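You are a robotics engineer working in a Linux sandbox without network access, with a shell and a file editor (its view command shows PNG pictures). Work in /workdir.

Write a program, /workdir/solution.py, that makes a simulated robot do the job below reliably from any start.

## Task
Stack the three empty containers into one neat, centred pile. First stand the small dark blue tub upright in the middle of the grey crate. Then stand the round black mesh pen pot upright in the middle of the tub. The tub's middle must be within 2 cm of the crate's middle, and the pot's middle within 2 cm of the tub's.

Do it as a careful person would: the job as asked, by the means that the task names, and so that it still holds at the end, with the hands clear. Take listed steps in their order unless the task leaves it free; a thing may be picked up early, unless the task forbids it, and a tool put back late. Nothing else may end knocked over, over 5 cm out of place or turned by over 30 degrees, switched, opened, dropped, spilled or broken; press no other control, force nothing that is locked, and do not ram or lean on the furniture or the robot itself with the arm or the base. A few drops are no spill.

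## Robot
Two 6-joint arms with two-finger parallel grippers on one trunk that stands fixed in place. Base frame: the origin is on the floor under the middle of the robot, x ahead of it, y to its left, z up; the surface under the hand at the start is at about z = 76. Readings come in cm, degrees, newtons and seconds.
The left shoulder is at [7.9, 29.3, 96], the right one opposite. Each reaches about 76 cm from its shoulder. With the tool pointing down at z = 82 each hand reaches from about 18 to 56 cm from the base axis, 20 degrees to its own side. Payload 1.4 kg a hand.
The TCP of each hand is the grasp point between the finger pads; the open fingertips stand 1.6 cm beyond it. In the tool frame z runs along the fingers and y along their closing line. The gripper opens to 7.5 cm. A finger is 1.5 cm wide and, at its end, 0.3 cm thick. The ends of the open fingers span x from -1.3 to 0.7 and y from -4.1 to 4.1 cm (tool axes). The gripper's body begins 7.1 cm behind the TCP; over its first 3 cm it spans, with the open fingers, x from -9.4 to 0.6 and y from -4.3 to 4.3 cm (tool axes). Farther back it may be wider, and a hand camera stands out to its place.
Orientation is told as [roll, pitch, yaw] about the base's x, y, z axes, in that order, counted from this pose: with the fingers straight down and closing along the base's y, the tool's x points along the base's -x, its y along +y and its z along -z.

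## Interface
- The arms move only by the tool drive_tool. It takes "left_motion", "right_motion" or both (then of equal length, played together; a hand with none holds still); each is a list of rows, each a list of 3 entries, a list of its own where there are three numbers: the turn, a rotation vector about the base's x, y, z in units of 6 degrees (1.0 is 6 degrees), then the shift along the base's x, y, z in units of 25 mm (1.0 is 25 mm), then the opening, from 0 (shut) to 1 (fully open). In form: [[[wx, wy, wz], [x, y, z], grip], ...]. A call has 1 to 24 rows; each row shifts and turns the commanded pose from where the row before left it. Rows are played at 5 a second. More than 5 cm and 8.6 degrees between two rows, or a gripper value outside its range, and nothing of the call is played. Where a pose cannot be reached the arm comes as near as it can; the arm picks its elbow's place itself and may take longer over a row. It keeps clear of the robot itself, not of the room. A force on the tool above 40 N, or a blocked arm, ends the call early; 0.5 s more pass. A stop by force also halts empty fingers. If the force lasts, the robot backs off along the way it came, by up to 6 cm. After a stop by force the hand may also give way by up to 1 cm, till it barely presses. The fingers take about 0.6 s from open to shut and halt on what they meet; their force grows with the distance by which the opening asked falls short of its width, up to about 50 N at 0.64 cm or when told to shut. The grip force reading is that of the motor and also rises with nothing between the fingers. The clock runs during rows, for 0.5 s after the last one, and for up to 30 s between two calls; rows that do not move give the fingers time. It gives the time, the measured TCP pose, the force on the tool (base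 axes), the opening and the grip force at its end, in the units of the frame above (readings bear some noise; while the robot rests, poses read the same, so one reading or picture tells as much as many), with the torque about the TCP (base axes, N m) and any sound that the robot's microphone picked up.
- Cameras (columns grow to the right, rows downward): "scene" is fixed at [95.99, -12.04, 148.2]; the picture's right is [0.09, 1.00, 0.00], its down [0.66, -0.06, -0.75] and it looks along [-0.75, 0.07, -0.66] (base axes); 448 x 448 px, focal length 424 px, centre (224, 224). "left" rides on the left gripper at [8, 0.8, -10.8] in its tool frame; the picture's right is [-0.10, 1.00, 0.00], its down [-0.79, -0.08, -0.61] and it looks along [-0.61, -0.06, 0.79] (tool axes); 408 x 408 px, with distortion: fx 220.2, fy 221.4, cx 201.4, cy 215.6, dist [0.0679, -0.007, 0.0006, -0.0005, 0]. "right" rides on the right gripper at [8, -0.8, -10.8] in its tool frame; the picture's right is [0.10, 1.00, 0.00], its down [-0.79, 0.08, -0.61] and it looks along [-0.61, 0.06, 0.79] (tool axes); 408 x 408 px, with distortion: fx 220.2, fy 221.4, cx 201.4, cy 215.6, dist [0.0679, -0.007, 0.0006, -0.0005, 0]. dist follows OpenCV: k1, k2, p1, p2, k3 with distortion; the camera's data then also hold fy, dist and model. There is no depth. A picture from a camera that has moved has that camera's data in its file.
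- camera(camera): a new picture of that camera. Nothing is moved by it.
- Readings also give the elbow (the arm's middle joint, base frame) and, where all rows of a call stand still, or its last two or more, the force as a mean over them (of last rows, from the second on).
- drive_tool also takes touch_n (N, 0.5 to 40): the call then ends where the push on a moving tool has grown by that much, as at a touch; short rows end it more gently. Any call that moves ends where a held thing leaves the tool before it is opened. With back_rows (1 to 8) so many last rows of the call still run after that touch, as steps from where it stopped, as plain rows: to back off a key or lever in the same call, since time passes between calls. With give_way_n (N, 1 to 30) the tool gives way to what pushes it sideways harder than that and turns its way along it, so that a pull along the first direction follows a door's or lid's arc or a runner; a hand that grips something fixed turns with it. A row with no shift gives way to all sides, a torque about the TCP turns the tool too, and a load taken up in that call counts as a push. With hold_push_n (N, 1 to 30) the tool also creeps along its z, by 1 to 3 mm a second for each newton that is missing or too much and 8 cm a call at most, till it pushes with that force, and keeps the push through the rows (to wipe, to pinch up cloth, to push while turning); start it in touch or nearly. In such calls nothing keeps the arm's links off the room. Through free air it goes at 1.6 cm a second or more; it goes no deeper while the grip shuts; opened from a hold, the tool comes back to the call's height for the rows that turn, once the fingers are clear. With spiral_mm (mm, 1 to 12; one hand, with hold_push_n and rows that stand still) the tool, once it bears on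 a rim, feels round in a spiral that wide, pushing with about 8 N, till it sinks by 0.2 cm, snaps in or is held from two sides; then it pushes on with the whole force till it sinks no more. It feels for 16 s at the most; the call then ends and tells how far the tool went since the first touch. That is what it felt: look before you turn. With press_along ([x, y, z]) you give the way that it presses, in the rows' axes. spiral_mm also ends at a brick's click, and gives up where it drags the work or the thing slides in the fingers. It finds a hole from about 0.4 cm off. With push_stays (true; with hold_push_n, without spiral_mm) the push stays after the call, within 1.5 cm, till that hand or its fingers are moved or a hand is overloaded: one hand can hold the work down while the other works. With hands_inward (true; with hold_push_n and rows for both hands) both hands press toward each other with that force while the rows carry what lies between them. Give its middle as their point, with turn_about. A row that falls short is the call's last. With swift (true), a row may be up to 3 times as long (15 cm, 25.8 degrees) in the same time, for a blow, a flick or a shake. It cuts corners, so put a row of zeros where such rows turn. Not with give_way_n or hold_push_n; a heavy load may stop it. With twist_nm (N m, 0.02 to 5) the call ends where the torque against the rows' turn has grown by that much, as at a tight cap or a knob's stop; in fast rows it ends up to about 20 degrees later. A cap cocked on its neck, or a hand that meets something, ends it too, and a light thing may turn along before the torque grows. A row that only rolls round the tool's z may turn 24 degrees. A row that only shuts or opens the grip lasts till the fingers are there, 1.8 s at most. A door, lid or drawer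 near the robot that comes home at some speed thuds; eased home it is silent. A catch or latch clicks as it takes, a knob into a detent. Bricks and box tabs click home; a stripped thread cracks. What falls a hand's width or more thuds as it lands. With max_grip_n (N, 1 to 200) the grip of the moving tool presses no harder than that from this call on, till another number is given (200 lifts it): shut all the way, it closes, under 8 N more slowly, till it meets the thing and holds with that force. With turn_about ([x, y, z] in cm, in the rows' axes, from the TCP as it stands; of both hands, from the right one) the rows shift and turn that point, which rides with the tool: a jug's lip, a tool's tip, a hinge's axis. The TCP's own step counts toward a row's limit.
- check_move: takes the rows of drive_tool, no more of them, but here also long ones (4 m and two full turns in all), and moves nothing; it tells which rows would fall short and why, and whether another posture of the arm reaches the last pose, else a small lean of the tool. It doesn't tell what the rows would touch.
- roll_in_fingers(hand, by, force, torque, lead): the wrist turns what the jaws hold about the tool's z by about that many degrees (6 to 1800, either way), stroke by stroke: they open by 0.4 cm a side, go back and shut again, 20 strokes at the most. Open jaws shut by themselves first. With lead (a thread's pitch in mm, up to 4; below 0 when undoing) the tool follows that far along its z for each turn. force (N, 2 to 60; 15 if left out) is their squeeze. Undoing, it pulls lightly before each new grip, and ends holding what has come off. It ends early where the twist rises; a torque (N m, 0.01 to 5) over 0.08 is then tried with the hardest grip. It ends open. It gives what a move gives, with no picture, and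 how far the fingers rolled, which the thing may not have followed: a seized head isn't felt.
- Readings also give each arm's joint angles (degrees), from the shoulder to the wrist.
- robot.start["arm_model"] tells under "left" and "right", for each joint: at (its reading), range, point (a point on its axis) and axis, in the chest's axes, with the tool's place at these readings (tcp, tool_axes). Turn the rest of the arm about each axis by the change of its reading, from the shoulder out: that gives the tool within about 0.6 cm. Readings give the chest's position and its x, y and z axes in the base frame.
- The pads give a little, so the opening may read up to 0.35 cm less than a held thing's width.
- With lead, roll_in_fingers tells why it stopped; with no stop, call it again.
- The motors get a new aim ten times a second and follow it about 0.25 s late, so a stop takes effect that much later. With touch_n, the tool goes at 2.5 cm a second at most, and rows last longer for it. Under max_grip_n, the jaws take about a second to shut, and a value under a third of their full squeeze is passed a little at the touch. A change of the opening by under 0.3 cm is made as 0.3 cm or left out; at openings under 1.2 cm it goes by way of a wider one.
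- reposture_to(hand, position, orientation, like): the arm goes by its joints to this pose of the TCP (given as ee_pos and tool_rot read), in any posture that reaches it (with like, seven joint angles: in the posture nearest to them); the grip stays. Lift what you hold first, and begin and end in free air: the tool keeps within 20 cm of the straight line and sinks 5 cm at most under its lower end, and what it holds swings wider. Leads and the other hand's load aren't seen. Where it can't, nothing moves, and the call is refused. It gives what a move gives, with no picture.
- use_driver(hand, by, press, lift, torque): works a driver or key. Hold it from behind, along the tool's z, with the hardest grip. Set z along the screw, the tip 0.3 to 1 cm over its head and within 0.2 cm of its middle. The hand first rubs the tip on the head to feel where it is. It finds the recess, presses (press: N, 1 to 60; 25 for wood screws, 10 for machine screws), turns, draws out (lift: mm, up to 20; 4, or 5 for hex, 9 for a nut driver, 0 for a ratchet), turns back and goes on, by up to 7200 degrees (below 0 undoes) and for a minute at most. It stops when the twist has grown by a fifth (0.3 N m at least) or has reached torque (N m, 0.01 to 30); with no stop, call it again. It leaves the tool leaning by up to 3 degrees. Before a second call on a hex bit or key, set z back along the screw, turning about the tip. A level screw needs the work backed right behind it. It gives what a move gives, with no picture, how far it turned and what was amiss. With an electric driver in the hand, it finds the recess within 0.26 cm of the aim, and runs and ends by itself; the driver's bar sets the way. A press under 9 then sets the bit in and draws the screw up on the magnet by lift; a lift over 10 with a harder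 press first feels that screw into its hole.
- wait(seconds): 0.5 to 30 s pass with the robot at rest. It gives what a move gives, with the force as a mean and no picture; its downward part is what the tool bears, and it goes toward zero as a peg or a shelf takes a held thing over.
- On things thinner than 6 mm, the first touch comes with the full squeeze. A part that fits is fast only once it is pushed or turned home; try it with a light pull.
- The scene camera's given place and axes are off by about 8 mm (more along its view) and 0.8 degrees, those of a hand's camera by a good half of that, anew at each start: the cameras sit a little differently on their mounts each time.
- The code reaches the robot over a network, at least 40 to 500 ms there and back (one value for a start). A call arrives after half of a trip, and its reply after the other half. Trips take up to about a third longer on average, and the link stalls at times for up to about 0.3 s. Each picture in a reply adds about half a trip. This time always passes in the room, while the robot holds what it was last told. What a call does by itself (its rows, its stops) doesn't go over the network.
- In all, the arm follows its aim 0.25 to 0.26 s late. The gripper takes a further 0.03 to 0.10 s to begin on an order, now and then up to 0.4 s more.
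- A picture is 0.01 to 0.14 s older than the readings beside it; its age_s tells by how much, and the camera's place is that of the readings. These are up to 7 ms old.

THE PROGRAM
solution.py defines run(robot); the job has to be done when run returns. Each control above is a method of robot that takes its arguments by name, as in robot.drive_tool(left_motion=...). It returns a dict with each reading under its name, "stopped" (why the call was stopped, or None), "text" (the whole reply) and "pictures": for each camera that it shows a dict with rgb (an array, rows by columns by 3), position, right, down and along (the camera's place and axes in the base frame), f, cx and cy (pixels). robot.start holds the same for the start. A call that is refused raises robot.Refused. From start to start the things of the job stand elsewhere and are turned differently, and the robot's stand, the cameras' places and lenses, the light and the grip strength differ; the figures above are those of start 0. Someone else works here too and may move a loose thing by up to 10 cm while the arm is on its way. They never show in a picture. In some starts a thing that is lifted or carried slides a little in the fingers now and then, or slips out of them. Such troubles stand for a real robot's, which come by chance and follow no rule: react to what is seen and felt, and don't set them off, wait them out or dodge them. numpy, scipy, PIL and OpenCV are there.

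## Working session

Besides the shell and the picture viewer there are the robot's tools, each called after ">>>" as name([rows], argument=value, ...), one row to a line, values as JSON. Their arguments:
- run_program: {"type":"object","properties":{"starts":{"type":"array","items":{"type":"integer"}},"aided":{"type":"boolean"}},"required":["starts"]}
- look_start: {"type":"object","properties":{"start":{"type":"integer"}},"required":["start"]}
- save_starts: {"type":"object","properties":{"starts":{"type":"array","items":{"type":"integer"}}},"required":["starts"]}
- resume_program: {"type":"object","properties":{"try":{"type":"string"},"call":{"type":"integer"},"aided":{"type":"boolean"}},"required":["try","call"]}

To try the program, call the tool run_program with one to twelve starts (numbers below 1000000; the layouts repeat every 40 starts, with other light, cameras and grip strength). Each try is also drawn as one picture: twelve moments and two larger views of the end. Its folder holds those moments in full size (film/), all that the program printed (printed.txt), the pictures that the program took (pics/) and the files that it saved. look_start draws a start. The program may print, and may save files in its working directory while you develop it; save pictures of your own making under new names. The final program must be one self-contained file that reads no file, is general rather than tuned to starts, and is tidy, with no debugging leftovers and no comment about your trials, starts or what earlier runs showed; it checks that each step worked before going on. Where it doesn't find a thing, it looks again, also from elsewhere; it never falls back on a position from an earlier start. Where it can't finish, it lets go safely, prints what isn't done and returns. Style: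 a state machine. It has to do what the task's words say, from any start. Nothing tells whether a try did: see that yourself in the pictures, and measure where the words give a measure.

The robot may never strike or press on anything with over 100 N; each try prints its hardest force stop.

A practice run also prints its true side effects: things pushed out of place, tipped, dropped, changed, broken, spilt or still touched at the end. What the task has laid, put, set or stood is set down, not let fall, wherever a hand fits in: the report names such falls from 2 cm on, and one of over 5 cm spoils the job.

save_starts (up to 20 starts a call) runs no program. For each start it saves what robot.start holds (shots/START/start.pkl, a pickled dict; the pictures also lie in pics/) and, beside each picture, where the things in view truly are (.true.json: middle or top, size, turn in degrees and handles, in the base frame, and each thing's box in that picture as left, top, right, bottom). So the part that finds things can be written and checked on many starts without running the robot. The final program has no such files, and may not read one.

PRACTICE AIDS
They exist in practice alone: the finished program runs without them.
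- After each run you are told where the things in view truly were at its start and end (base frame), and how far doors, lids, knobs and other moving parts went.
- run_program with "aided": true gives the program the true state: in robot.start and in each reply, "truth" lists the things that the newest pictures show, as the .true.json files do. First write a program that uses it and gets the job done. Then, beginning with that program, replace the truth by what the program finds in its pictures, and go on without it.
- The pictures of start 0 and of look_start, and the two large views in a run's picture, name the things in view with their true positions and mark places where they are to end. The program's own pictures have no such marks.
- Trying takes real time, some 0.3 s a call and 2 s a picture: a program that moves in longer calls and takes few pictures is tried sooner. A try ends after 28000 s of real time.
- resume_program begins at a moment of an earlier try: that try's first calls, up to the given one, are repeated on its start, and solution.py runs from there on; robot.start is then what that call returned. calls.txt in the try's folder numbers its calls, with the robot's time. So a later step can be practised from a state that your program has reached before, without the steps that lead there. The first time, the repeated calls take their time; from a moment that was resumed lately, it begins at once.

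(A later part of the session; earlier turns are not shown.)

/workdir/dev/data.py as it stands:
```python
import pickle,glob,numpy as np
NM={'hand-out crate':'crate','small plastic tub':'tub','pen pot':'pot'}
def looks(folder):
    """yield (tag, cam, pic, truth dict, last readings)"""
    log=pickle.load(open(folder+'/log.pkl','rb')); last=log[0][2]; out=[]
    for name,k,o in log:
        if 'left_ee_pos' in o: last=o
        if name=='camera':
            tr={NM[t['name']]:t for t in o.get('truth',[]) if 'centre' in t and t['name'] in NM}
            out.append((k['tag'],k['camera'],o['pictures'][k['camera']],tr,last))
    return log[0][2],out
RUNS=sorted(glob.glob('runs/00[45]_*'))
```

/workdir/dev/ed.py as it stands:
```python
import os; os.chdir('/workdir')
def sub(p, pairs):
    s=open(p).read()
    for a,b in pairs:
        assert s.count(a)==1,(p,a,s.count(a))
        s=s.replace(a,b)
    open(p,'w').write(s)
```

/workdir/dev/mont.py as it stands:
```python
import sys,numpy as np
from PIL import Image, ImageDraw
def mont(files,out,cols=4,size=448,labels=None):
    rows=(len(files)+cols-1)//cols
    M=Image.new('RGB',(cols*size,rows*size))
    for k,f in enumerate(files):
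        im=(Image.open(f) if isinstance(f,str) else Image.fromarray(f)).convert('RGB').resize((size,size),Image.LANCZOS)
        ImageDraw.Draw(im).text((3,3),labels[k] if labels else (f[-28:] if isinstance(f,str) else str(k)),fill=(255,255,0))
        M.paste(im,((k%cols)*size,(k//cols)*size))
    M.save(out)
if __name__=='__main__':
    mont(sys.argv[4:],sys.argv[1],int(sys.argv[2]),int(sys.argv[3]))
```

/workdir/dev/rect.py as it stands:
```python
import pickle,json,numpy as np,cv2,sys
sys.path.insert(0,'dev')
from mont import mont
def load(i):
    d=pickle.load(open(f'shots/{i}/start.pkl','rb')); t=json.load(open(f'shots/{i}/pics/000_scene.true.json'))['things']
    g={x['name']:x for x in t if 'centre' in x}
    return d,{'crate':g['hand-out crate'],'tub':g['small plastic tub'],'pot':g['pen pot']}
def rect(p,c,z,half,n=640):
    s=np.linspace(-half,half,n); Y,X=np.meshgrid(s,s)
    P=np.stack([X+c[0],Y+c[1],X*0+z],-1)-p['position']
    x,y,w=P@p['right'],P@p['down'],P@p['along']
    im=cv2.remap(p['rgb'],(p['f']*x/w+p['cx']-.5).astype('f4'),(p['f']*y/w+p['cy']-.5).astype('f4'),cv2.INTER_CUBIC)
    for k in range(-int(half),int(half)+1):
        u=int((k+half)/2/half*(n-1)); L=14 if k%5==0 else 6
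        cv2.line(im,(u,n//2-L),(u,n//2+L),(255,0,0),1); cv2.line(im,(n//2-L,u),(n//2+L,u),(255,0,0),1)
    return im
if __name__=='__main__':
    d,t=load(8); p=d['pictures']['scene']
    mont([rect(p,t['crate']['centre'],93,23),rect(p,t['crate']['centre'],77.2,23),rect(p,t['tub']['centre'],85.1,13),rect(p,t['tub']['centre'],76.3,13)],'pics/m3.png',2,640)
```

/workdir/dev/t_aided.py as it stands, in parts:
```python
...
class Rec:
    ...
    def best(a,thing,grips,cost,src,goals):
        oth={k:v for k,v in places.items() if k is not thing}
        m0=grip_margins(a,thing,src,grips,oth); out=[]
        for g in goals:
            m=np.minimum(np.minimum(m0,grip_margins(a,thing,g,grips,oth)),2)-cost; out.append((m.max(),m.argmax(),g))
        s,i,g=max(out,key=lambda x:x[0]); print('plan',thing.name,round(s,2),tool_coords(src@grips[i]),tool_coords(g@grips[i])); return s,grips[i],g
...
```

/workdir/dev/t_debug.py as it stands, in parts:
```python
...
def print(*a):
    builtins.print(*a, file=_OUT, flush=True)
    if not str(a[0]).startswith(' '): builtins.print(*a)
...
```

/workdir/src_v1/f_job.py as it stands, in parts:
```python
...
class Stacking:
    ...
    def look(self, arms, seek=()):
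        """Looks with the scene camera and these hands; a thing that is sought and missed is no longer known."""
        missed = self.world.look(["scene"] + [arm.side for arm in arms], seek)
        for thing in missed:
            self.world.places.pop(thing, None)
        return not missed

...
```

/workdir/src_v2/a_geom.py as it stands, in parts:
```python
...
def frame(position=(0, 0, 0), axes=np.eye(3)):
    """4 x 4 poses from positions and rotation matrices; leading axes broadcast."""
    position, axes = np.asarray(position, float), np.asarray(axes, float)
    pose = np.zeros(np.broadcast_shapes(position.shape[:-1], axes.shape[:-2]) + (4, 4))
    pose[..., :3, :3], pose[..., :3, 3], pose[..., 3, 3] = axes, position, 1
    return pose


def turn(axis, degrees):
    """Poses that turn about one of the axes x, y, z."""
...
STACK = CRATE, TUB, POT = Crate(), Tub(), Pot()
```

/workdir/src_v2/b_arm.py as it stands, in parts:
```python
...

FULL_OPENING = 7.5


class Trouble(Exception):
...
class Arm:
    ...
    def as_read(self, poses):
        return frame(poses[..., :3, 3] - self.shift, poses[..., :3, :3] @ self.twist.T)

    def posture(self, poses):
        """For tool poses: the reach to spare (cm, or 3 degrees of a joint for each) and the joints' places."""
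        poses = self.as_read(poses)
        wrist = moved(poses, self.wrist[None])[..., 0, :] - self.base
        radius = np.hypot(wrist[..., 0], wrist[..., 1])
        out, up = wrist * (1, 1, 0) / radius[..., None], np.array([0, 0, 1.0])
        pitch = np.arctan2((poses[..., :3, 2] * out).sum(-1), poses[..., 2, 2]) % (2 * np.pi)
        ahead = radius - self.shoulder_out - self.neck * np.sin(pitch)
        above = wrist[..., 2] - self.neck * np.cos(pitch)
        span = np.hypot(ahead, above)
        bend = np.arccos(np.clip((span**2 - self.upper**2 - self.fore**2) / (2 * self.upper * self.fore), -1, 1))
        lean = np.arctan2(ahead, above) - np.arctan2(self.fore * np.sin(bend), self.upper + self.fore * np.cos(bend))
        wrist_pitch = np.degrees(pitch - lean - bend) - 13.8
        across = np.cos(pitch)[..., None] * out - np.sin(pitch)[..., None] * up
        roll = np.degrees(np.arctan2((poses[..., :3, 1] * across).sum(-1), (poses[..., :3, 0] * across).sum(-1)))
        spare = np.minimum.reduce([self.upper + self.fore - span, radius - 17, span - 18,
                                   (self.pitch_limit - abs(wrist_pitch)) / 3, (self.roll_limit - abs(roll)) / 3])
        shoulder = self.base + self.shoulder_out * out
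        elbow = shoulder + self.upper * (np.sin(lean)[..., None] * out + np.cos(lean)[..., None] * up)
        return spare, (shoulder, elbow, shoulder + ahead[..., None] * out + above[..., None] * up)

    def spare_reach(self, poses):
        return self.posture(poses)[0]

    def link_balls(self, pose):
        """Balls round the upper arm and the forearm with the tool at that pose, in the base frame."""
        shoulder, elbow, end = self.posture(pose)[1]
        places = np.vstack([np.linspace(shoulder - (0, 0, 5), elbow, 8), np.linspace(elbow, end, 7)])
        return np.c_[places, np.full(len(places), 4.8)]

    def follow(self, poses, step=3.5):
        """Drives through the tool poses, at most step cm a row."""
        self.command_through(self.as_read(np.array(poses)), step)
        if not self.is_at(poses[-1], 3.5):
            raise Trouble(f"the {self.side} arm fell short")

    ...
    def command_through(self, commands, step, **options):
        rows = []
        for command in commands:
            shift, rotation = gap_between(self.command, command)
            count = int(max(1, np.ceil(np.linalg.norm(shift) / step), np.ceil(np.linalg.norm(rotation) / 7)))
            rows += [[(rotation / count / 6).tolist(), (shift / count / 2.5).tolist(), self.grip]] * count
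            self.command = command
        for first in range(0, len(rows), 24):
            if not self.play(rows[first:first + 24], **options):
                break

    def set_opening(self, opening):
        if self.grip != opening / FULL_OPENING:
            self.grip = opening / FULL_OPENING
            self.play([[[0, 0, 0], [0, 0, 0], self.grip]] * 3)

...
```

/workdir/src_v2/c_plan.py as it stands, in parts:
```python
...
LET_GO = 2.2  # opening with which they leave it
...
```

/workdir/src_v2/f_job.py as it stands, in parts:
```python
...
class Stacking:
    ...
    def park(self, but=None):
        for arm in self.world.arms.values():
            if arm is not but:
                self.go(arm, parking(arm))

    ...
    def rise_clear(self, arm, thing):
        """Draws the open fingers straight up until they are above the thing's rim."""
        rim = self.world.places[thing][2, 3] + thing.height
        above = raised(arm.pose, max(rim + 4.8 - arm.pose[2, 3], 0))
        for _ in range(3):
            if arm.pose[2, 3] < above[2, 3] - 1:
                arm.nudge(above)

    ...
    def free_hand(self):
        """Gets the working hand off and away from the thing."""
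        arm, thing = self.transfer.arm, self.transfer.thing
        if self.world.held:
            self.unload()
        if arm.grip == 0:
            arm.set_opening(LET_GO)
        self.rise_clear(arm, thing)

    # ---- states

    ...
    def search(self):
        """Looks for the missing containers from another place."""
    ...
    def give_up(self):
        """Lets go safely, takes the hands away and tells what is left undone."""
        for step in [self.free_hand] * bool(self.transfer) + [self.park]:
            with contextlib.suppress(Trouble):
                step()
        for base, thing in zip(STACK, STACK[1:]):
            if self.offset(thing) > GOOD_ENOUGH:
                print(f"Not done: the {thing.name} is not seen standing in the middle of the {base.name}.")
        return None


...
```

View /workdir/runs/014_start130/film.png

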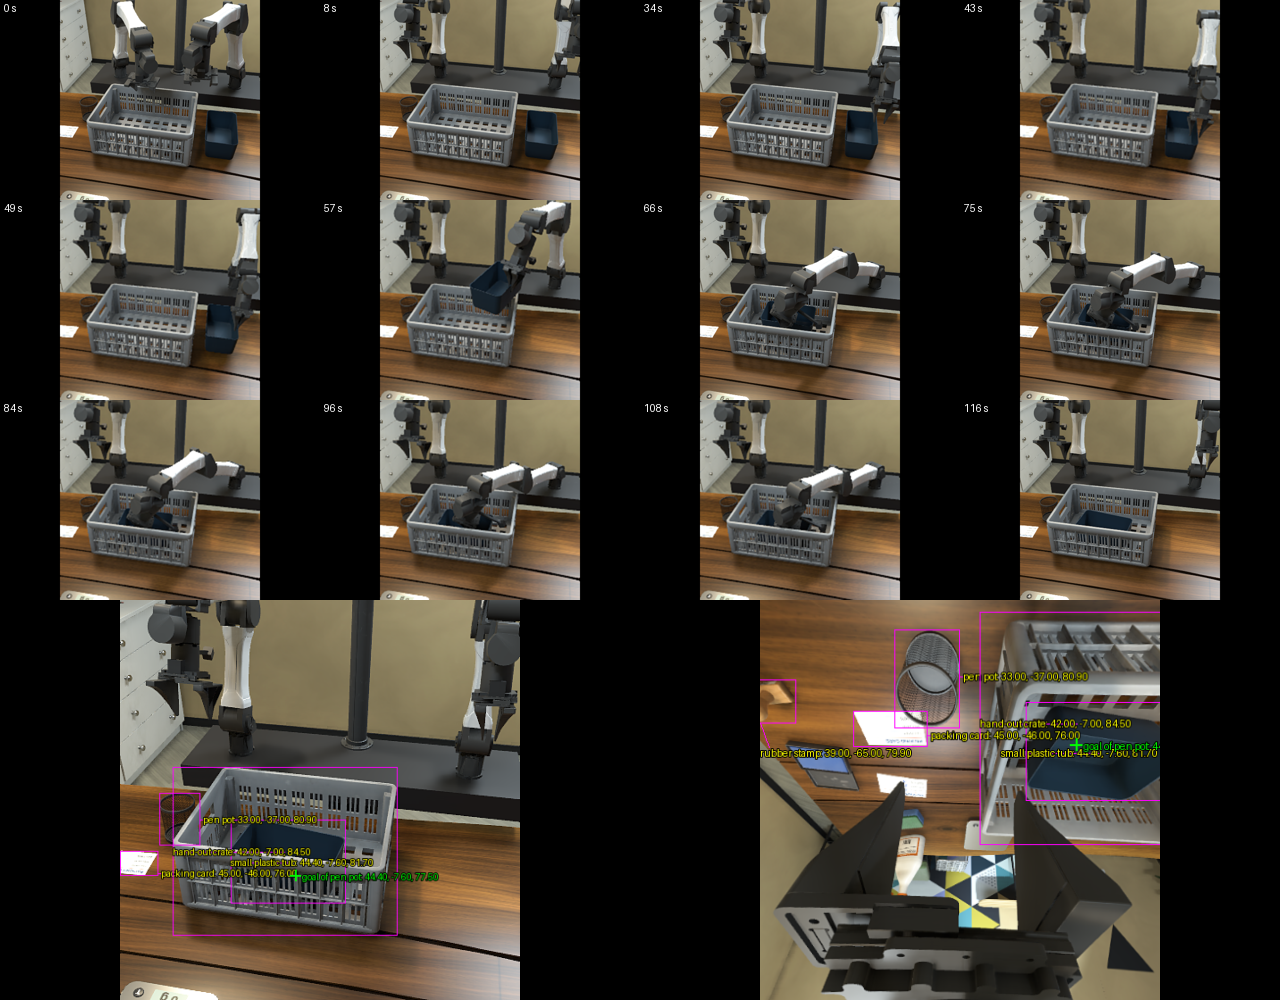

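```bash
cd /workdir && cat dev/lib.py; python3 - <<'E'
import pickle,numpy as np
L=pickle.load(open('runs/014_start130/log.pkl','rb'))
print(L[0][2]['arm_model']['left']['range'])
for i in list(range(22,53))+[65]:
    n,k,o=L[i]
    if n=='drive_tool': print(i,o['left_joint angles'],o['left_contact_force'],o['left_torque'],[ (q,o[q]) for q in o if 'reach' in q])
print(L[48][2]['text']); print(np.round([r[0]+r[1] for r in L[48][1]['left_motion']],2))
print(L[49][2]['text'])
E
```

```text
import sys,os,time,pickle,glob; sys.path.insert(0,'dev')
exec(''.join(open(f).read() for f in sorted(glob.glob('src/*.py'))))
from mont import mont
from rect import load
from data import looks,RUNS
np.set_printoptions(precision=2,suppress=True,floatmode='fixed',linewidth=200)
cv2.setNumThreads(1)
def tilt_of(pose): return np.degrees(np.arccos(np.clip(pose[..., 2, 2], -1, 1)))
TH={'crate':CRATE,'tub':TUB,'pot':POT}
def tpose(th,t): return standing(*t['centre'][:2],t['centre'][2]-th.height/2,t['yaw'])
IDS=[i for i in range(200) if os.path.exists(f'shots/{i}/start.pkl')]
def draw(rgb,pic,fit,k=2,gamma=.6):
    im=cv2.resize((255*(rgb/255.)**gamma).astype('u1'),None,fx=k,fy=k,interpolation=cv2.INTER_CUBIC)
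    cs,_=cv2.findContours(cv2.resize(pic.covered,None,fx=k,fy=k),cv2.RETR_LIST,cv2.CHAIN_APPROX_SIMPLE); cv2.drawContours(im,cs,-1,(255,0,255),1)
    for (p,sh),rows in fit.rows.items():
        if p is not pic or not len(rows): continue
        uv=pic.pixels(fit.poses[pic.camera],moved(fit.poses[sh],rows[:,:3]))
        for a,b in zip(uv,fit.support[pic,sh]): cv2.circle(im,tuple((np.clip((a+.5)*k*4-2,-9999,9999)).astype(int).tolist()),int(2.5*k),(0,255,0) if b>.5 else (255,255,0) if b>.25 else (255,0,0),-1,cv2.LINE_AA,2)
    return im
def sup(fit): return ' '.join(f'{c.camera[0]}:{getattr(s,"name","f")[0]} {v.mean():.2f}/{len(v)}' for (c,s),v in fit.support.items())
[[-148.0, 173.0], [-88.0, 118.0], [0.0, 0.0], [2.0, 175.0], [-88.0, 88.0], [2.0, 178.0], [-118.0, 118.0]]
22 [25.7, 15.6, 0.0, 71.7, 55.8, 88.0, 5.3] [-4.9, 1.7, -3.8] [0.08, -0.14, 0.05] []
23 [30.3, 23.2, 0.0, 66.9, 53.9, 85.9, 1.4] [-0.4, 0.3, -0.4] [0.11, -0.01, 0.07] []
26 [36.5, 60.1, 0.0, 39.5, 55.1, 56.3, -47.2] [-13.2, 7.7, -1.8] [0.05, -0.2, 0.1] []
29 [37.8, 65.6, 0.0, 35.3, 56.6, 55.9, -48.3] [-11.8, 7.8, -2.0] [0.0, -0.2, 0.03] []
30 [37.8, 66.1, 0.0, 34.9, 56.0, 55.0, -48.5] [8.7, -5.3, 0.2] [0.14, -0.16, -0.02] []
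31 [37.9, 65.6, 0.0, 36.6, 54.6, 55.1, -48.2] [10.0, -6.4, -0.5] [0.0, -0.15, 0.02] []
34 [38.1, 64.5, 0.0, 36.6, 55.4, 58.4, -48.2] [11.2, -7.8, -0.8] [-0.02, -0.03, -0.01] []
35 [38.0, 63.9, 0.0, 36.1, 55.7, 58.5, -48.3] [-4.2, 4.0, -2.6] [-0.08, -0.07, -0.03] []
36 [38.1, 63.9, 0.0, 35.9, 55.7, 58.8, -48.3] [-4.1, 2.4, -1.6] [-0.07, -0.08, -0.02] []
39 [38.4, 64.5, 0.0, 39.5, 53.0, 60.3, -47.4] [13.6, -9.6, -1.2] [-0.02, -0.05, -0.04] []
40 [38.4, 62.7, 0.0, 39.7, 52.9, 60.4, -47.5] [-2.8, 3.1, -2.8] [-0.08, -0.13, -0.04] []
43 [38.5, 62.6, 0.0, 42.7, 49.6, 60.4, -47.5] [13.7, -8.1, -1.1] [0.04, 0.0, -0.02] []
44 [38.4, 62.2, 0.0, 43.8, 48.8, 60.4, -47.4] [-2.3, 2.0, -0.6] [0.06, -0.09, -0.01] []
45 [38.5, 61.8, 0.0, 44.3, 48.3, 60.4, -47.3] [9.8, -5.7, 0.9] [0.27, 0.04, -0.1] []
46 [38.5, 61.6, 0.0, 44.7, 48.1, 60.4, -47.3] [9.3, -4.6, 1.7] [0.27, 0.05, -0.06] []
47 [38.5, 61.7, 0.0, 45.2, 47.3, 60.4, -47.4] [6.3, -3.9, -0.7] [0.05, -0.01, -0.02] []
48 [38.4, 67.3, 0.0, 23.8, 68.5, 60.3, -47.2] [0.9, -0.5, -0.2] [0.01, -0.03, 0.0] [('left hand out of reach, approached as far as the arm can', "row 8 (row 8: the arm can't take that pose from this posture; short by 0.7 cm and 0.0 degrees)")]
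49 [38.4, 67.5, 0.0, 27.7, 66.8, 60.3, -47.1] [-2.3, 2.1, -3.1] [0.0, -0.03, 0.03] [('left hand out of reach, approached as far as the arm can', "row 2 (row 2: the arm can't take that pose from this posture; short by 1.0 cm and 0.0 degrees)")]
50 [38.4, 67.9, 0.0, 30.4, 67.3, 60.2, -47.1] [9.1, -6.5, -1.6] [-0.02, -0.05, -0.01] [('left hand out of reach, approached as far as the arm can', "row 3 (row 3: the arm can't take that pose from this posture; short by 1.1 cm and 0.0 degrees)")]
51 [38.5, 69.8, 0.0, 28.1, 69.5, 60.2, -47.1] [1.5, -1.5, -1.8] [-0.01, -0.03, 0.0] [('left hand out of reach, approached as far as the arm can', "row 3 (row 3: the arm can't take that pose from this posture; short by 0.8 cm and 0.0 degrees)")]
52 [38.5, 70.6, 0.0, 28.5, 68.8, 60.2, -47.1] [9.8, -8.1, -2.5] [0.0, 0.03, -0.01] []
65 [26.8, -4.4, 0.0, 98.2, 64.4, 90.5, -3.3] [-0.1, -0.7, -0.6] [-0.05, -0.04, -0.06] []
t: 88.5
left_ee_pos: [46.79, -9.27, 88.76]
left_tool_rot: [-4.1, -35.3, -89.8]
left_contact_force: [0.9, -0.5, -0.2]
left_torque: [0.01, -0.03, 0.0]
left_width: 2.15
left_gripper_force: 0.0
left_joint angles: [38.4, 67.3, 0.0, 23.8, 68.5, 60.3, -47.2]
left_elbow: [26.6, 13.59, 106.2]
left hand out of reach, approached as far as the arm can: row 8 (row 8: the arm can't take that pose from this posture; short by 0.7 cm and 0.0 degrees)
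right_ee_pos: [27.99, -32.21, 106.9]
right_tool_rot: [-0.2, -18.0, -0.2]
right_contact_force: [0.3, 0.9, 0.2]
right_torque: [-0.01, 0.0, -0.02]
right_width: 7.5
right_gripper_force: 0.0
right_joint angles: [-5.8, -14.3, 0.0, 95.9, 80.4, 88.5, -5.3]
right_elbow: [1.49, -29.5, 121.6]
left joints allow a turn about the tool's z of: [70.0, 0.0]
chest position: [0.01, 0.01, 96.0]
chest axes: [[1.0, 0.0, 0.0], [0.0, 1.0, 0.0], [0.0, 0.0, 1.0]]
stops so far: 1, the hardest at 40 N
stopped in row 8 (left hand): the force on the tool passed its limit at 40 N (the readings are from after the stop); the commanded pose is now the measured one
[[0.   0.   0.   0.   0.   0.39]
 [0.   0.   0.   0.   0.   0.39]
 [0.   0.   0.   0.   0.   0.39]
 [0.   0.   0.   0.   0.   0.39]
 [0.   0.   0.   0.   0.   0.39]
 [0.   0.   0.   0.   0.   0.39]
 [0.   0.   0.   0.   0.   0.39]
 [0.   0.   0.   0.   0.   0.39]]
t: 89.5
left_ee_pos: [46.27, -8.88, 86.66]
left_tool_rot: [-6.5, -33.7, -88.3]
left_contact_force: [-2.3, 2.1, -3.1]
left_torque: [0.0, -0.03, 0.03]
left_width: 2.15
left_gripper_force: 0.1
left_joint angles: [38.4, 67.5, 0.0, 27.7, 66.8, 60.3, -47.1]
left_elbow: [26.69, 13.61, 106.09]
left hand out of reach, approached as far as the arm can: row 2 (row 2: the arm can't take that pose from this posture; short by 1.0 cm and 0.0 degrees)
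right_ee_pos: [27.99, -32.19, 106.9]
right_tool_rot: [-0.2, -18.0, -0.2]
right_contact_force: [0.8, 0.5, 0.0]
right_torque: [-0.04, -0.02, 0.0]
right_width: 7.5
right_gripper_force: 0.1
right_joint angles: [-5.8, -14.3, 0.0, 95.9, 80.4, 88.5, -5.3]
right_elbow: [1.49, -29.5, 121.6]
left joints allow a turn about the tool's z of: [70.0, 0.0]
chest position: [0.01, 0.01, 96.0]
chest axes: [[1.0, 0.0, 0.0], [0.0, 1.0, 0.0], [0.0, 0.0, 1.0]]
stops so far: 2, the hardest at 40 N
stopped in row 3 (left hand): the force on the tool passed its limit at 40 N (the readings are from after the stop); the commanded pose is now the measured one
```

```bash
cd /workdir && export OMP_NUM_THREADS=1 && python3 - <<'E'
import pickle,numpy as np,glob
rows=[]
for f in sorted(glob.glob('runs/01[134]_*/log.pkl')):
    L=pickle.load(open(f,'rb')); best={}
    for i,(n,k,o) in enumerate(L):
        if n=='drive_tool':
            s='left' if 'left_motion' in k else 'right'
            j=o[s+'_joint angles'][3]; F=np.linalg.norm(o[s+'_contact_force'])
            if '130' not in f or i<48: rows.append((j,F))
            if j<best.get(s,(999,))[0]: best[s]=(j,k['tag'],i)
    print(f.split('/')[1],best)
r=np.array(rows)
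for lo in range(15,100,5):
    m=(r[:,0]>=lo)&(r[:,0]<lo+5)
    if m.any(): print(lo,m.sum(),np.percentile(r[m,1],[50,90,100]).round(1))
E
```

```text
011_start102 {'left': (37.7, 'set_down', 69), 'right': (28.7, 'set_down', 117)}
011_start108 {'left': (22.1, 'set_down', 36), 'right': (62.4, 'inspect', 71)}
011_start110 {'left': (35.4, 'carry', 26), 'right': (68.3, 'carry', 67)}
011_start112 {'left': (23.1, 'set_down', 44), 'right': (50.4, 'carry', 66)}
011_start113 {'left': (39.0, 'set_down', 67), 'right': (49.1, 'carry', 90)}
011_start114 {'left': (47.7, 'inspect', 47), 'right': (57.1, 'search', 107)}
011_start115 {'left': (21.3, 'lift', 72), 'right': (55.8, 'carry', 258)}
011_start116 {'left': (19.9, 'set_down', 37), 'right': (96.1, 'survey', 2)}
011_start117 {'left': (45.6, 'set_down', 38), 'right': (95.2, 'survey', 2)}
011_start118 {'left': (64.7, 'carry', 30), 'right': (49.6, 'carry', 63)}
011_start119 {'left': (28.3, 'set_down', 38), 'right': (27.7, 'set_down', 92)}
011_start30 {'left': (21.1, 'set_down', 35), 'right': (56.4, 'search', 95)}
013_start114 {'left': (53.6, 'set_down', 39), 'right': (44.9, 'set_down', 73)}
013_start115 {'left': (25.1, 'set_down', 52), 'right': (68.6, 'inspect', 88)}
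013_start116 {'left': (32.1, 'set_down', 35), 'right': (47.1, 'set_down', 73)}
013_start117 {'left': (45.3, 'set_down', 37), 'right': (48.0, 'carry', 62)}
013_start119 {'left': (53.1, 'inspect', 42), 'right': (18.0, 'set_down', 84)}
013_start120 {'left': (52.5, 'carry', 29), 'right': (66.2, 'inspect', 78)}
013_start121 {'left': (39.6, 'set_down', 37), 'right': (59.5, 'inspect', 72)}
013_start122 {'left': (44.5, 'set_down', 71), 'right': (50.0, 'carry', 93)}
013_start123 {'left': (49.5, 'carry', 55), 'right': (54.0, 'inspect', 113)}
013_start124 {'left': (36.1, 'approach', 17), 'right': (47.5, 'set_down', 79)}
013_start125 {'left': (41.6, 'set_down', 67), 'right': (43.6, 'set_down', 104)}
013_start30 {'left': (32.3, 'set_down', 47), 'right': (68.6, 'inspect', 82)}
014_start126 {'left': (50.3, 'carry', 53), 'right': (47.7, 'carry', 93)}
014_start127 {'left': (31.8, 'set_down', 38), 'right': (70.1, 'inspect', 75)}
014_start128 {'left': (38.9, 'set_down', 70), 'right': (41.5, 'set_down', 104)}
014_start129 {'left': (52.2, 'carry', 54), 'right': (45.5, 'set_down', 101)}
014_start130 {'left': (23.8, 'set_down', 48), 'right': (96.3, 'survey', 2)}
014_start131 {'left': (20.2, 'set_down', 37), 'right': (24.5, 'set_down', 78)}
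014_start132 {'left': (47.9, 'set_down', 67), 'right': (50.5, 'carry', 92)}
014_start133 {'left': (53.3, 'inspect', 44), 'right': (59.1, 'inspect', 77)}
014_start134 {'left': (38.4, 'approach', 41), 'right': (32.7, 'set_down', 107)}
014_start135 {'left': (49.7, 'carry', 27), 'right': (55.9, 'inspect', 79)}
014_start136 {'left': (24.2, 'set_down', 40), 'right': (61.0, 'inspect', 77)}
014_start137 {'left': (54.5, 'inspect', 47), 'right': (35.3, 'set_down', 81)}
15 2 [3.3 3.9 4.1]
20 9 [ 9.1 11.6 11.7]
25 6 [ 9.  12.2 12.6]
30 8 [10.4 14.4 15.5]
35 37 [ 9.4 15.4 24.4]
40 46 [ 7.5 14.5 17. ]
45 112 [ 6.2 12.3 32.9]
50 128 [ 5.5 11.3 15.4]
55 153 [ 4.   9.9 18.2]
60 120 [ 3.3  8.9 12.5]
65 151 [ 4.2 10.1 12.9]
70 97 [ 5.3  9.4 12.1]
75 82 [3.3 7.6 9.5]
80 82 [ 3.1  6.7 10.6]
85 88 [2.9 5.2 9.1]
90 155 [2.9 5.9 8.7]
95 299 [2.9 5.4 7.7]
```

```bash
cd /workdir && cat dev/e4.py dev/e7.py dev/e8.py dev/data.py
```

```text
from lib import *
class Fake:
    def __init__(s,st): s.start=st; s.pics={}
    def camera(s,camera): return {'pictures':{camera:s.pics[camera]}}
def replay(folder,quiet=False):
    st,L=looks(folder); R=Fake(st); w=World(R); groups=[]
    for tag,cam,data,tr,rd in L:
        if not groups or groups[-1][0]!=tag: groups.append([tag,{},{},rd])
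        groups[-1][1][cam]=data; groups[-1][2].update(tr)
    ims=[];lab=[];rows=[]
    for tag,pics,tr,rd in groups:
        if tag=='start': continue
        R.pics=pics; t0=time.time()
        for s,a in w.arms.items():
            a.note(rd)
        k=tag.split(); th=TH.get(k[-1]); arm=w.arms['left' if th is TUB else 'right']; cams=list(pics); seek=[]
        if tag=='survey':
            for s,a in w.arms.items(): w.calibrate(a,[(st['pictures'][s],tool_pose(np.r_[st[s+'_ee_pos'],st[s+'_tool_rot']])),(pics[s],a.read)])
            seek=[CRATE,TUB,POT]
        elif k[0] in('pre','pre3','verify'): seek=[th]
        elif k[0]=='lift': w.held=(arm,th,np.linalg.inv(last)@w.places.pop(th))
        elif k[0]=='up':
            p=last@w.held[2]; w.held=None; w.places[th]=standing(*p[:2,3],w.floor_under(th,p[:3,3]),yaw_of(p))
        w.look(cams,seek); last=arm.pose; f=w.fit
        e={n:f.poses[t][:3,3]+f.poses[t][:3,2]*t.height/2-tr[n]['centre'] for n,t in TH.items() if n in tr and t in f.poses}
        if 'crate' in e: c=f.poses[CRATE][:3,3]+(0,0,8.5)-tr['crate']['centre']; rows.append((tag,th,e,c))
        if not quiet: print(f'{tag:11s}',*[f'{n[0]}{(v-c*(n!="crate")).round(1).tolist()}' for n,v in e.items() if th is None or TH[n] is th],'tilt %.0f/%s'%(tilt_of(f.poses[th]),tr[th.name]['tilt']) if w.held and th.name in tr else '','h',arm.shift.round(1).tolist(),Rotation.from_matrix(arm.twist).as_rotvec(degrees=True).round(1).tolist(),sup(f),f'{time.time()-t0:.1f}s')
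        for p in w.pictures:
            if p.camera!='scene' or tag=='survey': ims.append(draw(pics[p.camera]['rgb'],p,f)); lab.append(tag)
    return ims,lab,rows
if __name__=='__main__':
    ims,lab,rows=replay(sys.argv[1]); pickle.dump((ims,lab),open('/tmp/ims.pkl','wb'))
    k=[i for i,l in enumerate(lab) if l.split()[0] in('survey','pre','over','hover','verify','up')]
    mont([ims[i] for i in k][:16],'pics/m.png',4,480,[lab[i] for i in k])
from lib import *
from e4 import Fake
st=pickle.load(open('shots/0/start.pkl','rb'))
def desc(t,w):
    g=t.grip; return f'{t.arm.side[0]} merit {t.merit:.2f} margin {t.margin:.2f} grip {g[:3,3].round(1).tolist()} tilt {180-tilt_of(g):.0f} yaw {yaw_of(t.spot):.0f}'
for x in (42,47,52,57):
  for y in (-12,-7,-2,3,8):
    J=Stacking(Fake(st)); w=J.world
    for a in w.arms.values(): a.read=parking(a)
    w.places={CRATE:standing(x,y,76,90),TUB:standing(x-3,y+31,76,0),POT:standing(x-9,y-30,76,0)}
    w.bare_table=lambda *a:True
    spots=[(standing(0,0,CRATE.floor,yaw),c) for yaw,c in {0:0,90:.4,180:0,270:.4}.items()]
    t0=time.time(); t=plan_transfer(w,TUB,CRATE,spots); s=f'{x} {y:3d} {desc(t,w)} {time.time()-t0:.1f}s'
    if t.merit<1.7:
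        place=w.places[TUB]; best=None
        for spot,cost in table_spots(w,TUB,place):
            f=plan_transfer(w,TUB,None,[(spot,0)]); w.places[TUB]=spot; u=plan_transfer(w,TUB,CRATE,spots); w.places[TUB]=place
            m=min(f.merit,u.merit)-cost
            if best is None or m>best[0]: best=(m,spot[:2,3]-place[:2,3],desc(u,w))
        s+=f'\n        via {best}'
    print(s)
from lib import *
from e4 import Fake
st=pickle.load(open('shots/0/start.pkl','rb'))
def desc(t,w):
    g=t.grip; d=tool_coords(w.places[TUB]@t.spot@g); p=tool_coords(w.places[POT]@g); return f'{t.arm.side[0]} merit {t.merit:.2f} margin {t.margin:.2f} depth {9.8-g[2,3]:.1f} tilt {180-tilt_of(g):.0f} pick {p[5]:.0f} drop {(d[:2]-w.places[TUB][:2,3]).round(1).tolist()} {d[5]:.0f}'
for x in (42,47,52,57):
  for y in (-12,-7,-2,3,8):
   for yaw in (90,0):
    J=Stacking(Fake(st)); w=J.world; w.missing=set()
    for a in w.arms.values(): a.read=parking(a)
    w.places={CRATE:standing(x,y,76,90),TUB:standing(x,y,77.2,yaw),POT:standing(x-9,y-30,76,0)}
    w.bare_table=lambda *a:True
    spots=[(standing(0,0,TUB.floor,a),0) for a in range(0,360,15)]
    t0=time.time(); t=plan_transfer(w,POT,TUB,spots); s=f'{x} {y:3d} {yaw:2d} {desc(t,w)} {time.time()-t0:.1f}s'
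    print(s)
import pickle,glob,numpy as np
NM={'hand-out crate':'crate','small plastic tub':'tub','pen pot':'pot'}
def looks(folder):
    """yield (tag, cam, pic, truth dict, last readings)"""
    log=pickle.load(open(folder+'/log.pkl','rb')); last=log[0][2]; out=[]
    for name,k,o in log:
        if 'left_ee_pos' in o: last=o
        if name=='camera':
            tr={NM[t['name']]:t for t in o.get('truth',[]) if 'centre' in t and t['name'] in NM}
            out.append((k['tag'],k['camera'],o['pictures'][k['camera']],tr,last))
    return log[0][2],out
RUNS=sorted(glob.glob('runs/00[45]_*'))
```

```bash
cd /workdir && export OMP_NUM_THREADS=1 && python3 - <<'E'
import re,glob,numpy as np,collections
D=collections.defaultdict(list)
for f in sorted(glob.glob('runs/01[0134]_*/dbg.txt')):
    st=None;arm='r'
    for l in open(f):
        m=re.match(r' == (\w+)',l)
        if m: st=m[1]
        m=re.match(r'\s+plan (\w)',l)
        if m: arm=m[1]
        m=re.search(r' h\[(.*?)\]\[(.*?)\]',l)
        if m: D[st,arm].append([float(x) for x in (m[1]+','+m[2]).split(',')])
np.set_printoptions(precision=1,suppress=True)
for k,v in D.items(): print(k,len(v),np.mean(v,0),np.std(v,0))
E
```

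```text
('survey', 'r') 48 [ 0.1 -0.  -0.2 -0.2 -0.2 -0.4] [0.2 0.2 0.2 1.3 2.3 2. ]
('approach', 'l') 168 [-0.   0.  -0.1 -0.6  0.   1. ] [0.4 0.4 0.5 1.2 2.6 2.1]
('grasp', 'l') 64 [ 0.1  0.1 -0.2 -0.3 -0.3  0.9] [0.3 0.4 0.5 1.4 2.5 2.2]
('lift', 'l') 80 [ 0.1  0.  -0.3 -0.9 -0.2  0.6] [0.3 0.3 0.5 1.7 2.2 2.2]
('carry', 'l') 115 [ 0.2  0.2 -0.4 -0.9  0.1  0.9] [0.4 0.6 0.5 1.6 2.3 2.1]
('align', 'l') 78 [ 0.4  0.3 -0.4 -0.7  0.3  0.9] [0.4 0.7 0.4 1.8 2.  2.3]
('inspect', 'l') 60 [ 0.2  0.  -0.2 -1.2 -0.2  1.2] [0.3 0.6 0.4 1.  2.4 2. ]
('approach', 'r') 129 [ 0.5  0.  -0.2 -0.2  0.3 -0.5] [0.2 0.3 0.2 1.5 1.7 1.9]
('grasp', 'r') 49 [ 0.5  0.1 -0.1 -0.1  0.6 -0.9] [0.2 0.4 0.3 1.5 1.8 2.1]
('lift', 'r') 45 [ 0.5  0.  -0.1  0.1  1.3 -0.9] [0.2 0.3 0.3 1.4 1.8 2.2]
('carry', 'r') 84 [ 0.5 -0.3 -0.2  0.2  0.8 -0.3] [0.3 0.5 0.4 1.4 1.9 2. ]
('align', 'r') 52 [ 0.5 -0.4 -0.3  0.2  0.9 -0.2] [0.3 0.5 0.4 1.3 2.2 2. ]
('inspect', 'r') 42 [ 0.2 -0.  -0.2  0.8  0.3 -0.3] [0.3 0.5 0.3 1.3 2.1 2. ]
('finish', 'r') 41 [-0.1 -0.2  0.5  0.   0.4 -0.4] [0.3 0.3 0.4 1.3 2.3 2. ]
('recover', 'l') 4 [ 0.3  0.   0.1 -1.2  0.6  0.6] [0.2 0.3 0.3 0.8 1.3 1.9]
('recover', 'r') 11 [ 0.5 -0.2 -0.2  0.7 -0.3  0.5] [0.3 0.1 0.3 0.7 0.6 1. ]
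('search', 'r') 67 [ 0.1 -0.1  0.4 -2.  -0.4  1. ] [0.4 0.2 0.7 2.3 1.1 1.2]
('finish', 'l') 1 [ 0.4 -0.2 -0.4 -2.5  2.6  2.4] [0. 0. 0. 0. 0. 0.]
```

```bash
cd /workdir && export OMP_NUM_THREADS=1 OPENBLAS_NUM_THREADS=1 && PYTHONPATH=dev python3 - <<'E'
from ed import sub
sub('src/b_arm.py',[
('''FULL_OPENING = 7.5
''','''FULL_OPENING = 7.5
ELBOW_SLACK = 0.8  # reach that is left unused: an arm that is nearly straight reads its friction as a great force
'''),
('''        """For tool poses: the reach to spare (cm, or 3 degrees of a joint for each) and the joints' places."""
        poses = self.as_read(poses)
''','''        """For tool poses as read: the reach to spare (cm, or 3 degrees of a joint for each) and the joints' places."""
'''),
('''np.minimum.reduce([self.upper + self.fore - span, radius''','''np.minimum.reduce([self.upper + self.fore - ELBOW_SLACK - span, radius'''),
('''        return self.posture(poses)[0]
''','''        return self.posture(self.as_read(poses))[0]
'''),
('''self.posture(pose)[1]''','''self.posture(self.as_read(pose))[1]'''),
('''    def follow(self''','''    def eased(self, command):
        """The command, leaned outward about the TCP by as little as brings it well within reach."""
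        x, y = command[:2, 3] - self.base[:2]
        bearing = np.degrees(np.arctan2(y, x))
        leans = turn("z", bearing) @ turn("y", -np.arange(13)) @ turn("z", -bearing)
        options = frame(command[:3, 3], leans[:, :3, :3] @ command[:3, :3])
        return options[np.minimum(self.posture(options)[0], 0).argmax()]

    def follow(self'''),
('''        for command in commands:
''','''        for command in map(self.eased, commands):
'''),
])
sub('src/f_job.py',[
('''        if arm.grip == 0:
            arm.set_opening(LET_GO)
        self.rise_clear(arm, thing)
''','''        if arm.grip == 0:
            arm.set_opening(LET_GO)
        with contextlib.suppress(Trouble):
            self.rise_clear(arm, thing)
'''),
('''        for step in [self.free_hand] * bool(self.transfer) + [self.park]:
            with contextlib.suppress(Trouble):
                step()
''','''        if self.transfer:
            with contextlib.suppress(Trouble):
                self.free_hand()
        with contextlib.suppress(Trouble):
            self.park()
            self.world.look([], STACK)
'''),
])
sub('dev/e7.py',[("w=J.world\n","w=J.world; w.missing=set()\n")])
E
python3 dev/e7.py & python3 dev/e8.py > /tmp/e8.txt; wait; cat /tmp/e8.txt
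```

```text
42 -12 l merit 1.53 margin 2.13 grip [10.4, 1.3, 6.5] tilt 5 yaw 0 0.0s
        via (np.float64(2.4200907001637626), array([0.00, 3.00]), 'l merit 2.51 margin 2.55 grip [-0.4, -6.0, 6.5] tilt 21 yaw 180')
42  -7 l merit 2.17 margin 2.46 grip [-1.3, 6.0, 6.5] tilt 5 yaw -90 0.0s
42  -2 l merit 2.44 margin 2.63 grip [0.2, 6.0, 6.5] tilt 35 yaw 180 0.0s
42   3 l merit 2.47 margin 2.66 grip [-0.0, 6.0, 6.5] tilt 30 yaw 180 0.0s
42   8 l merit 2.53 margin 2.67 grip [-0.4, 6.0, 6.5] tilt 21 yaw 180 0.0s
47 -12 l merit 0.04 margin 2.07 grip [4.0, 6.1, 7.2] tilt 35 yaw -90 0.0s
        via (np.float64(2.3869827795399576), array([0.00, 3.00]), 'l merit 2.48 margin 2.53 grip [-0.2, -6.0, 6.5] tilt 25 yaw 180')
47  -7 l merit 0.74 margin 2.86 grip [3.8, 6.0, 6.5] tilt 25 yaw -90 0.0s
        via (np.float64(2.4200907001637626), array([0.00, 3.00]), 'l merit 2.51 margin 2.55 grip [-0.4, -6.0, 6.5] tilt 21 yaw 180')
47  -2 l merit 1.74 margin 2.15 grip [-0.9, 6.1, 7.2] tilt 7 yaw -90 0.0s
47   3 l merit 2.25 margin 2.84 grip [-1.3, 6.0, 6.5] tilt 5 yaw -90 0.0s
47   8 l merit 2.37 margin 2.61 grip [0.7, 6.0, 6.5] tilt 45 yaw 180 0.0s
52 -12 l merit -1.01 margin 0.23 grip [2.2, 6.0, 6.5] tilt 35 yaw -90 0.0s
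        via (np.float64(2.309561294337579), array([0.00, 3.00]), 'l merit 2.40 margin 2.60 grip [0.4, -6.0, 6.5] tilt 40 yaw 180')
52  -7 l merit 0.04 margin 2.07 grip [4.0, 6.1, 7.2] tilt 35 yaw -90 0.0s
        via (np.float64(2.3869827795399576), array([0.00, 3.00]), 'l merit 2.48 margin 2.53 grip [-0.2, -6.0, 6.5] tilt 25 yaw 180')
52  -2 l merit 0.64 margin 2.49 grip [4.0, 6.0, 6.5] tilt 30 yaw -90 0.0s
        via (np.float64(2.4200907001637626), array([0.00, 3.00]), 'l merit 2.51 margin 2.55 grip [-0.4, -6.0, 6.5] tilt 21 yaw 180')
52   3 l merit 0.98 margin 1.84 grip [1.4, 6.0, 6.5] tilt 16 yaw -90 0.0s
        via (np.float64(2.4200907001637626), array([0.00, 3.00]), 'l merit 2.51 margin 2.55 grip [-0.4, -6.0, 6.5] tilt 21 yaw 180')
52   8 l merit 1.60 margin 1.74 grip [-1.0, 6.0, 6.5] tilt 7 yaw -90 0.0s
        via (np.float64(2.420090700163762), array([0.00, 3.00]), 'l merit 2.51 margin 2.55 grip [-0.4, -6.0, 6.5] tilt 21 yaw 180')
57 -12 l merit -1.23 margin 0.10 grip [2.7, 6.0, 6.5] tilt 45 yaw -90 0.0s
        via (np.float64(0.8947850955100455), array([0.00, 3.00]), 'l merit 0.98 margin 1.45 grip [-0.3, -6.0, 6.5] tilt 45 yaw 180')
57  -7 l merit -1.20 margin 0.10 grip [2.4, 6.0, 6.5] tilt 40 yaw -90 0.0s
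        via (np.float64(2.280799830753901), array([0.00, 3.00]), 'l merit 2.37 margin 2.60 grip [0.7, -6.0, 6.5] tilt 45 yaw 180')
57  -2 l merit -0.67 margin 0.49 grip [2.0, 6.0, 6.5] tilt 30 yaw -90 0.0s
        via (np.float64(2.3426049533277338), array([0.00, 3.00]), 'l merit 2.43 margin 2.46 grip [-0.0, -6.0, 6.5] tilt 30 yaw 180')
57   3 l merit 0.04 margin 2.07 grip [4.0, 6.1, 7.2] tilt 35 yaw -90 0.0s
        via (np.float64(2.4200907001637626), array([0.00, 3.00]), 'l merit 2.51 margin 2.55 grip [-0.4, -6.0, 6.5] tilt 21 yaw 180')
57   8 l merit 0.64 margin 2.49 grip [4.0, 6.0, 6.5] tilt 30 yaw -90 0.0s
        via (np.float64(2.420090700163762), array([0.00, 3.00]), 'l merit 2.51 margin 2.55 grip [-0.4, -6.0, 6.5] tilt 21 yaw 180')
42 -12 90 r merit 2.77 margin 3.00 depth 2.6 tilt 15 pick 30 drop [1.3, -3.4] 30 0.5s
42 -12  0 r merit 2.80 margin 3.00 depth 2.6 tilt 20 pick 70 drop [3.3, -1.6] 70 0.5s
42  -7 90 r merit 2.77 margin 3.00 depth 2.6 tilt 15 pick 30 drop [1.3, -3.4] 30 0.5s
42  -7  0 r merit 2.80 margin 3.00 depth 2.6 tilt 20 pick 80 drop [-3.6, 0.2] 80 0.5s
42  -2 90 r merit 2.77 margin 3.00 depth 2.6 tilt 15 pick 30 drop [1.3, -3.4] 30 0.5s
42  -2  0 r merit 2.80 margin 3.00 depth 2.6 tilt 20 pick 80 drop [-3.6, 0.2] 80 0.5s
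42   3 90 r merit 2.77 margin 3.00 depth 2.6 tilt 15 pick 30 drop [1.3, -3.4] 30 0.4s
42   3  0 r merit 2.80 margin 3.00 depth 2.6 tilt 20 pick 80 drop [-3.6, 0.2] 80 0.4s
42   8 90 r merit 2.72 margin 2.79 depth 2.6 tilt 20 pick 20 drop [1.7, -3.2] 35 0.4s
42   8  0 r merit 2.80 margin 3.00 depth 2.6 tilt 20 pick 80 drop [-3.6, 0.2] 80 0.4s
47 -12 90 r merit 2.77 margin 3.00 depth 2.6 tilt 15 pick 30 drop [1.3, -3.4] 30 0.5s
47 -12  0 r merit 2.80 margin 3.00 depth 2.6 tilt 20 pick 80 drop [-3.6, 0.2] 80 0.5s
47  -7 90 r merit 2.77 margin 3.00 depth 2.6 tilt 15 pick 30 drop [1.3, -3.4] 30 0.5s
47  -7  0 r merit 2.80 margin 3.00 depth 2.6 tilt 20 pick 80 drop [-3.6, 0.2] 80 0.4s
47  -2 90 r merit 2.77 margin 3.00 depth 2.6 tilt 15 pick 30 drop [1.3, -3.4] 30 0.4s
47  -2  0 r merit 2.80 margin 3.00 depth 2.6 tilt 20 pick 80 drop [-3.6, 0.2] 80 0.3s
47   3 90 r merit 2.69 margin 2.47 depth 2.6 tilt 20 pick 30 drop [1.5, -3.3] 30 0.2s
47   3  0 r merit 2.80 margin 3.00 depth 2.6 tilt 20 pick 80 drop [-3.6, 0.2] 80 0.3s
47   8 90 r merit 2.62 margin 2.57 depth 2.6 tilt 30 pick 50 drop [2.1, -3.0] 35 0.2s
47   8  0 r merit 2.74 margin 3.00 depth 2.6 tilt 30 pick 70 drop [-3.4, 1.2] 70 0.2s
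52 -12 90 r merit 2.76 margin 2.93 depth 2.6 tilt 15 pick 30 drop [1.3, -3.4] 30 0.3s
52 -12  0 r merit 2.80 margin 3.00 depth 2.6 tilt 20 pick 80 drop [-3.6, 0.2] 80 0.3s
52  -7 90 r merit 2.72 margin 2.79 depth 2.6 tilt 20 pick 20 drop [1.7, -3.2] 35 0.3s
52  -7  0 r merit 2.80 margin 3.00 depth 2.6 tilt 20 pick 80 drop [-3.6, 0.2] 80 0.3s
52  -2 90 r merit 2.69 margin 2.77 depth 2.6 tilt 25 pick 50 drop [1.9, -3.1] 35 0.2s
52  -2  0 r merit 2.77 margin 3.00 depth 2.6 tilt 25 pick 80 drop [-3.6, 0.4] 80 0.2s
52   3 90 r merit 2.62 margin 2.57 depth 2.6 tilt 30 pick 20 drop [2.1, -3.0] 35 0.2s
52   3  0 r merit 2.74 margin 3.00 depth 2.6 tilt 30 pick 70 drop [-3.4, 1.2] 70 0.2s
52   8 90 r merit 2.43 margin 2.16 depth 2.6 tilt 40 pick 20 drop [2.4, -2.7] 35 0.2s
52   8  0 r merit 2.68 margin 3.00 depth 2.6 tilt 40 pick 70 drop [-3.3, 1.6] 70 0.1s
57 -12 90 r merit 2.62 margin 2.57 depth 2.6 tilt 30 pick 50 drop [2.1, -3.0] 35 0.2s
57 -12  0 r merit 2.74 margin 3.00 depth 2.6 tilt 30 pick 70 drop [-3.4, 1.2] 70 0.2s
57  -7 90 r merit 2.56 margin 2.28 depth 2.6 tilt 30 pick 20 drop [2.1, -3.0] 35 0.1s
57  -7  0 r merit 2.74 margin 3.00 depth 2.6 tilt 30 pick 70 drop [-3.4, 1.2] 70 0.2s
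57  -2 90 r merit 2.55 margin 2.36 depth 2.6 tilt 35 pick 20 drop [2.2, -2.9] 35 0.1s
57  -2  0 r merit 2.71 margin 3.00 depth 2.6 tilt 35 pick 70 drop [-3.3, 1.4] 70 0.1s
57   3 90 r merit 2.43 margin 2.16 depth 2.6 tilt 40 pick 20 drop [2.4, -2.7] 35 0.1s
57   3  0 r merit 2.63 margin 2.90 depth 2.6 tilt 45 pick 80 drop [-3.5, 1.3] 80 0.2s
57   8 90 r merit 1.76 margin 1.62 depth 2.6 tilt 45 pick 50 drop [2.6, -2.6] 35 0.1s
57   8  0 r merit 2.17 margin 1.96 depth 2.6 tilt 45 pick 50 drop [-3.0, 2.1] 65 0.1s
```

```bash
cd /workdir && cat src/*.py dev/t_debug.py > solution.py && cat > dev/elb.py <<'E'
import pickle,numpy as np,glob,sys
out=[]
for f in sorted(glob.glob(f'/workdir/runs/{sys.argv[1]}_*/log.pkl')):
    L=pickle.load(open(f,'rb')); j=[];F=[];r=0
    for n,k,o in L:
        if n=='drive_tool':
            s='left' if 'left_motion' in k else 'right'
            j.append(o[s+'_joint angles'][3]); F.append(np.linalg.norm(o[s+'_contact_force'])); r+='out of reach' in o['text']
    out.append(f"{f.split('/')[-2][9:]}: j{min(j):.0f} F{max(F):.0f}"+(f' oor{r}' if r else ''))
print('; '.join(out))
E
du -sh runs; df -h /workdir | tail -1
```

```text
3.1G	runs
/dev/vda        252G  5.1G   77G   7% /
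```

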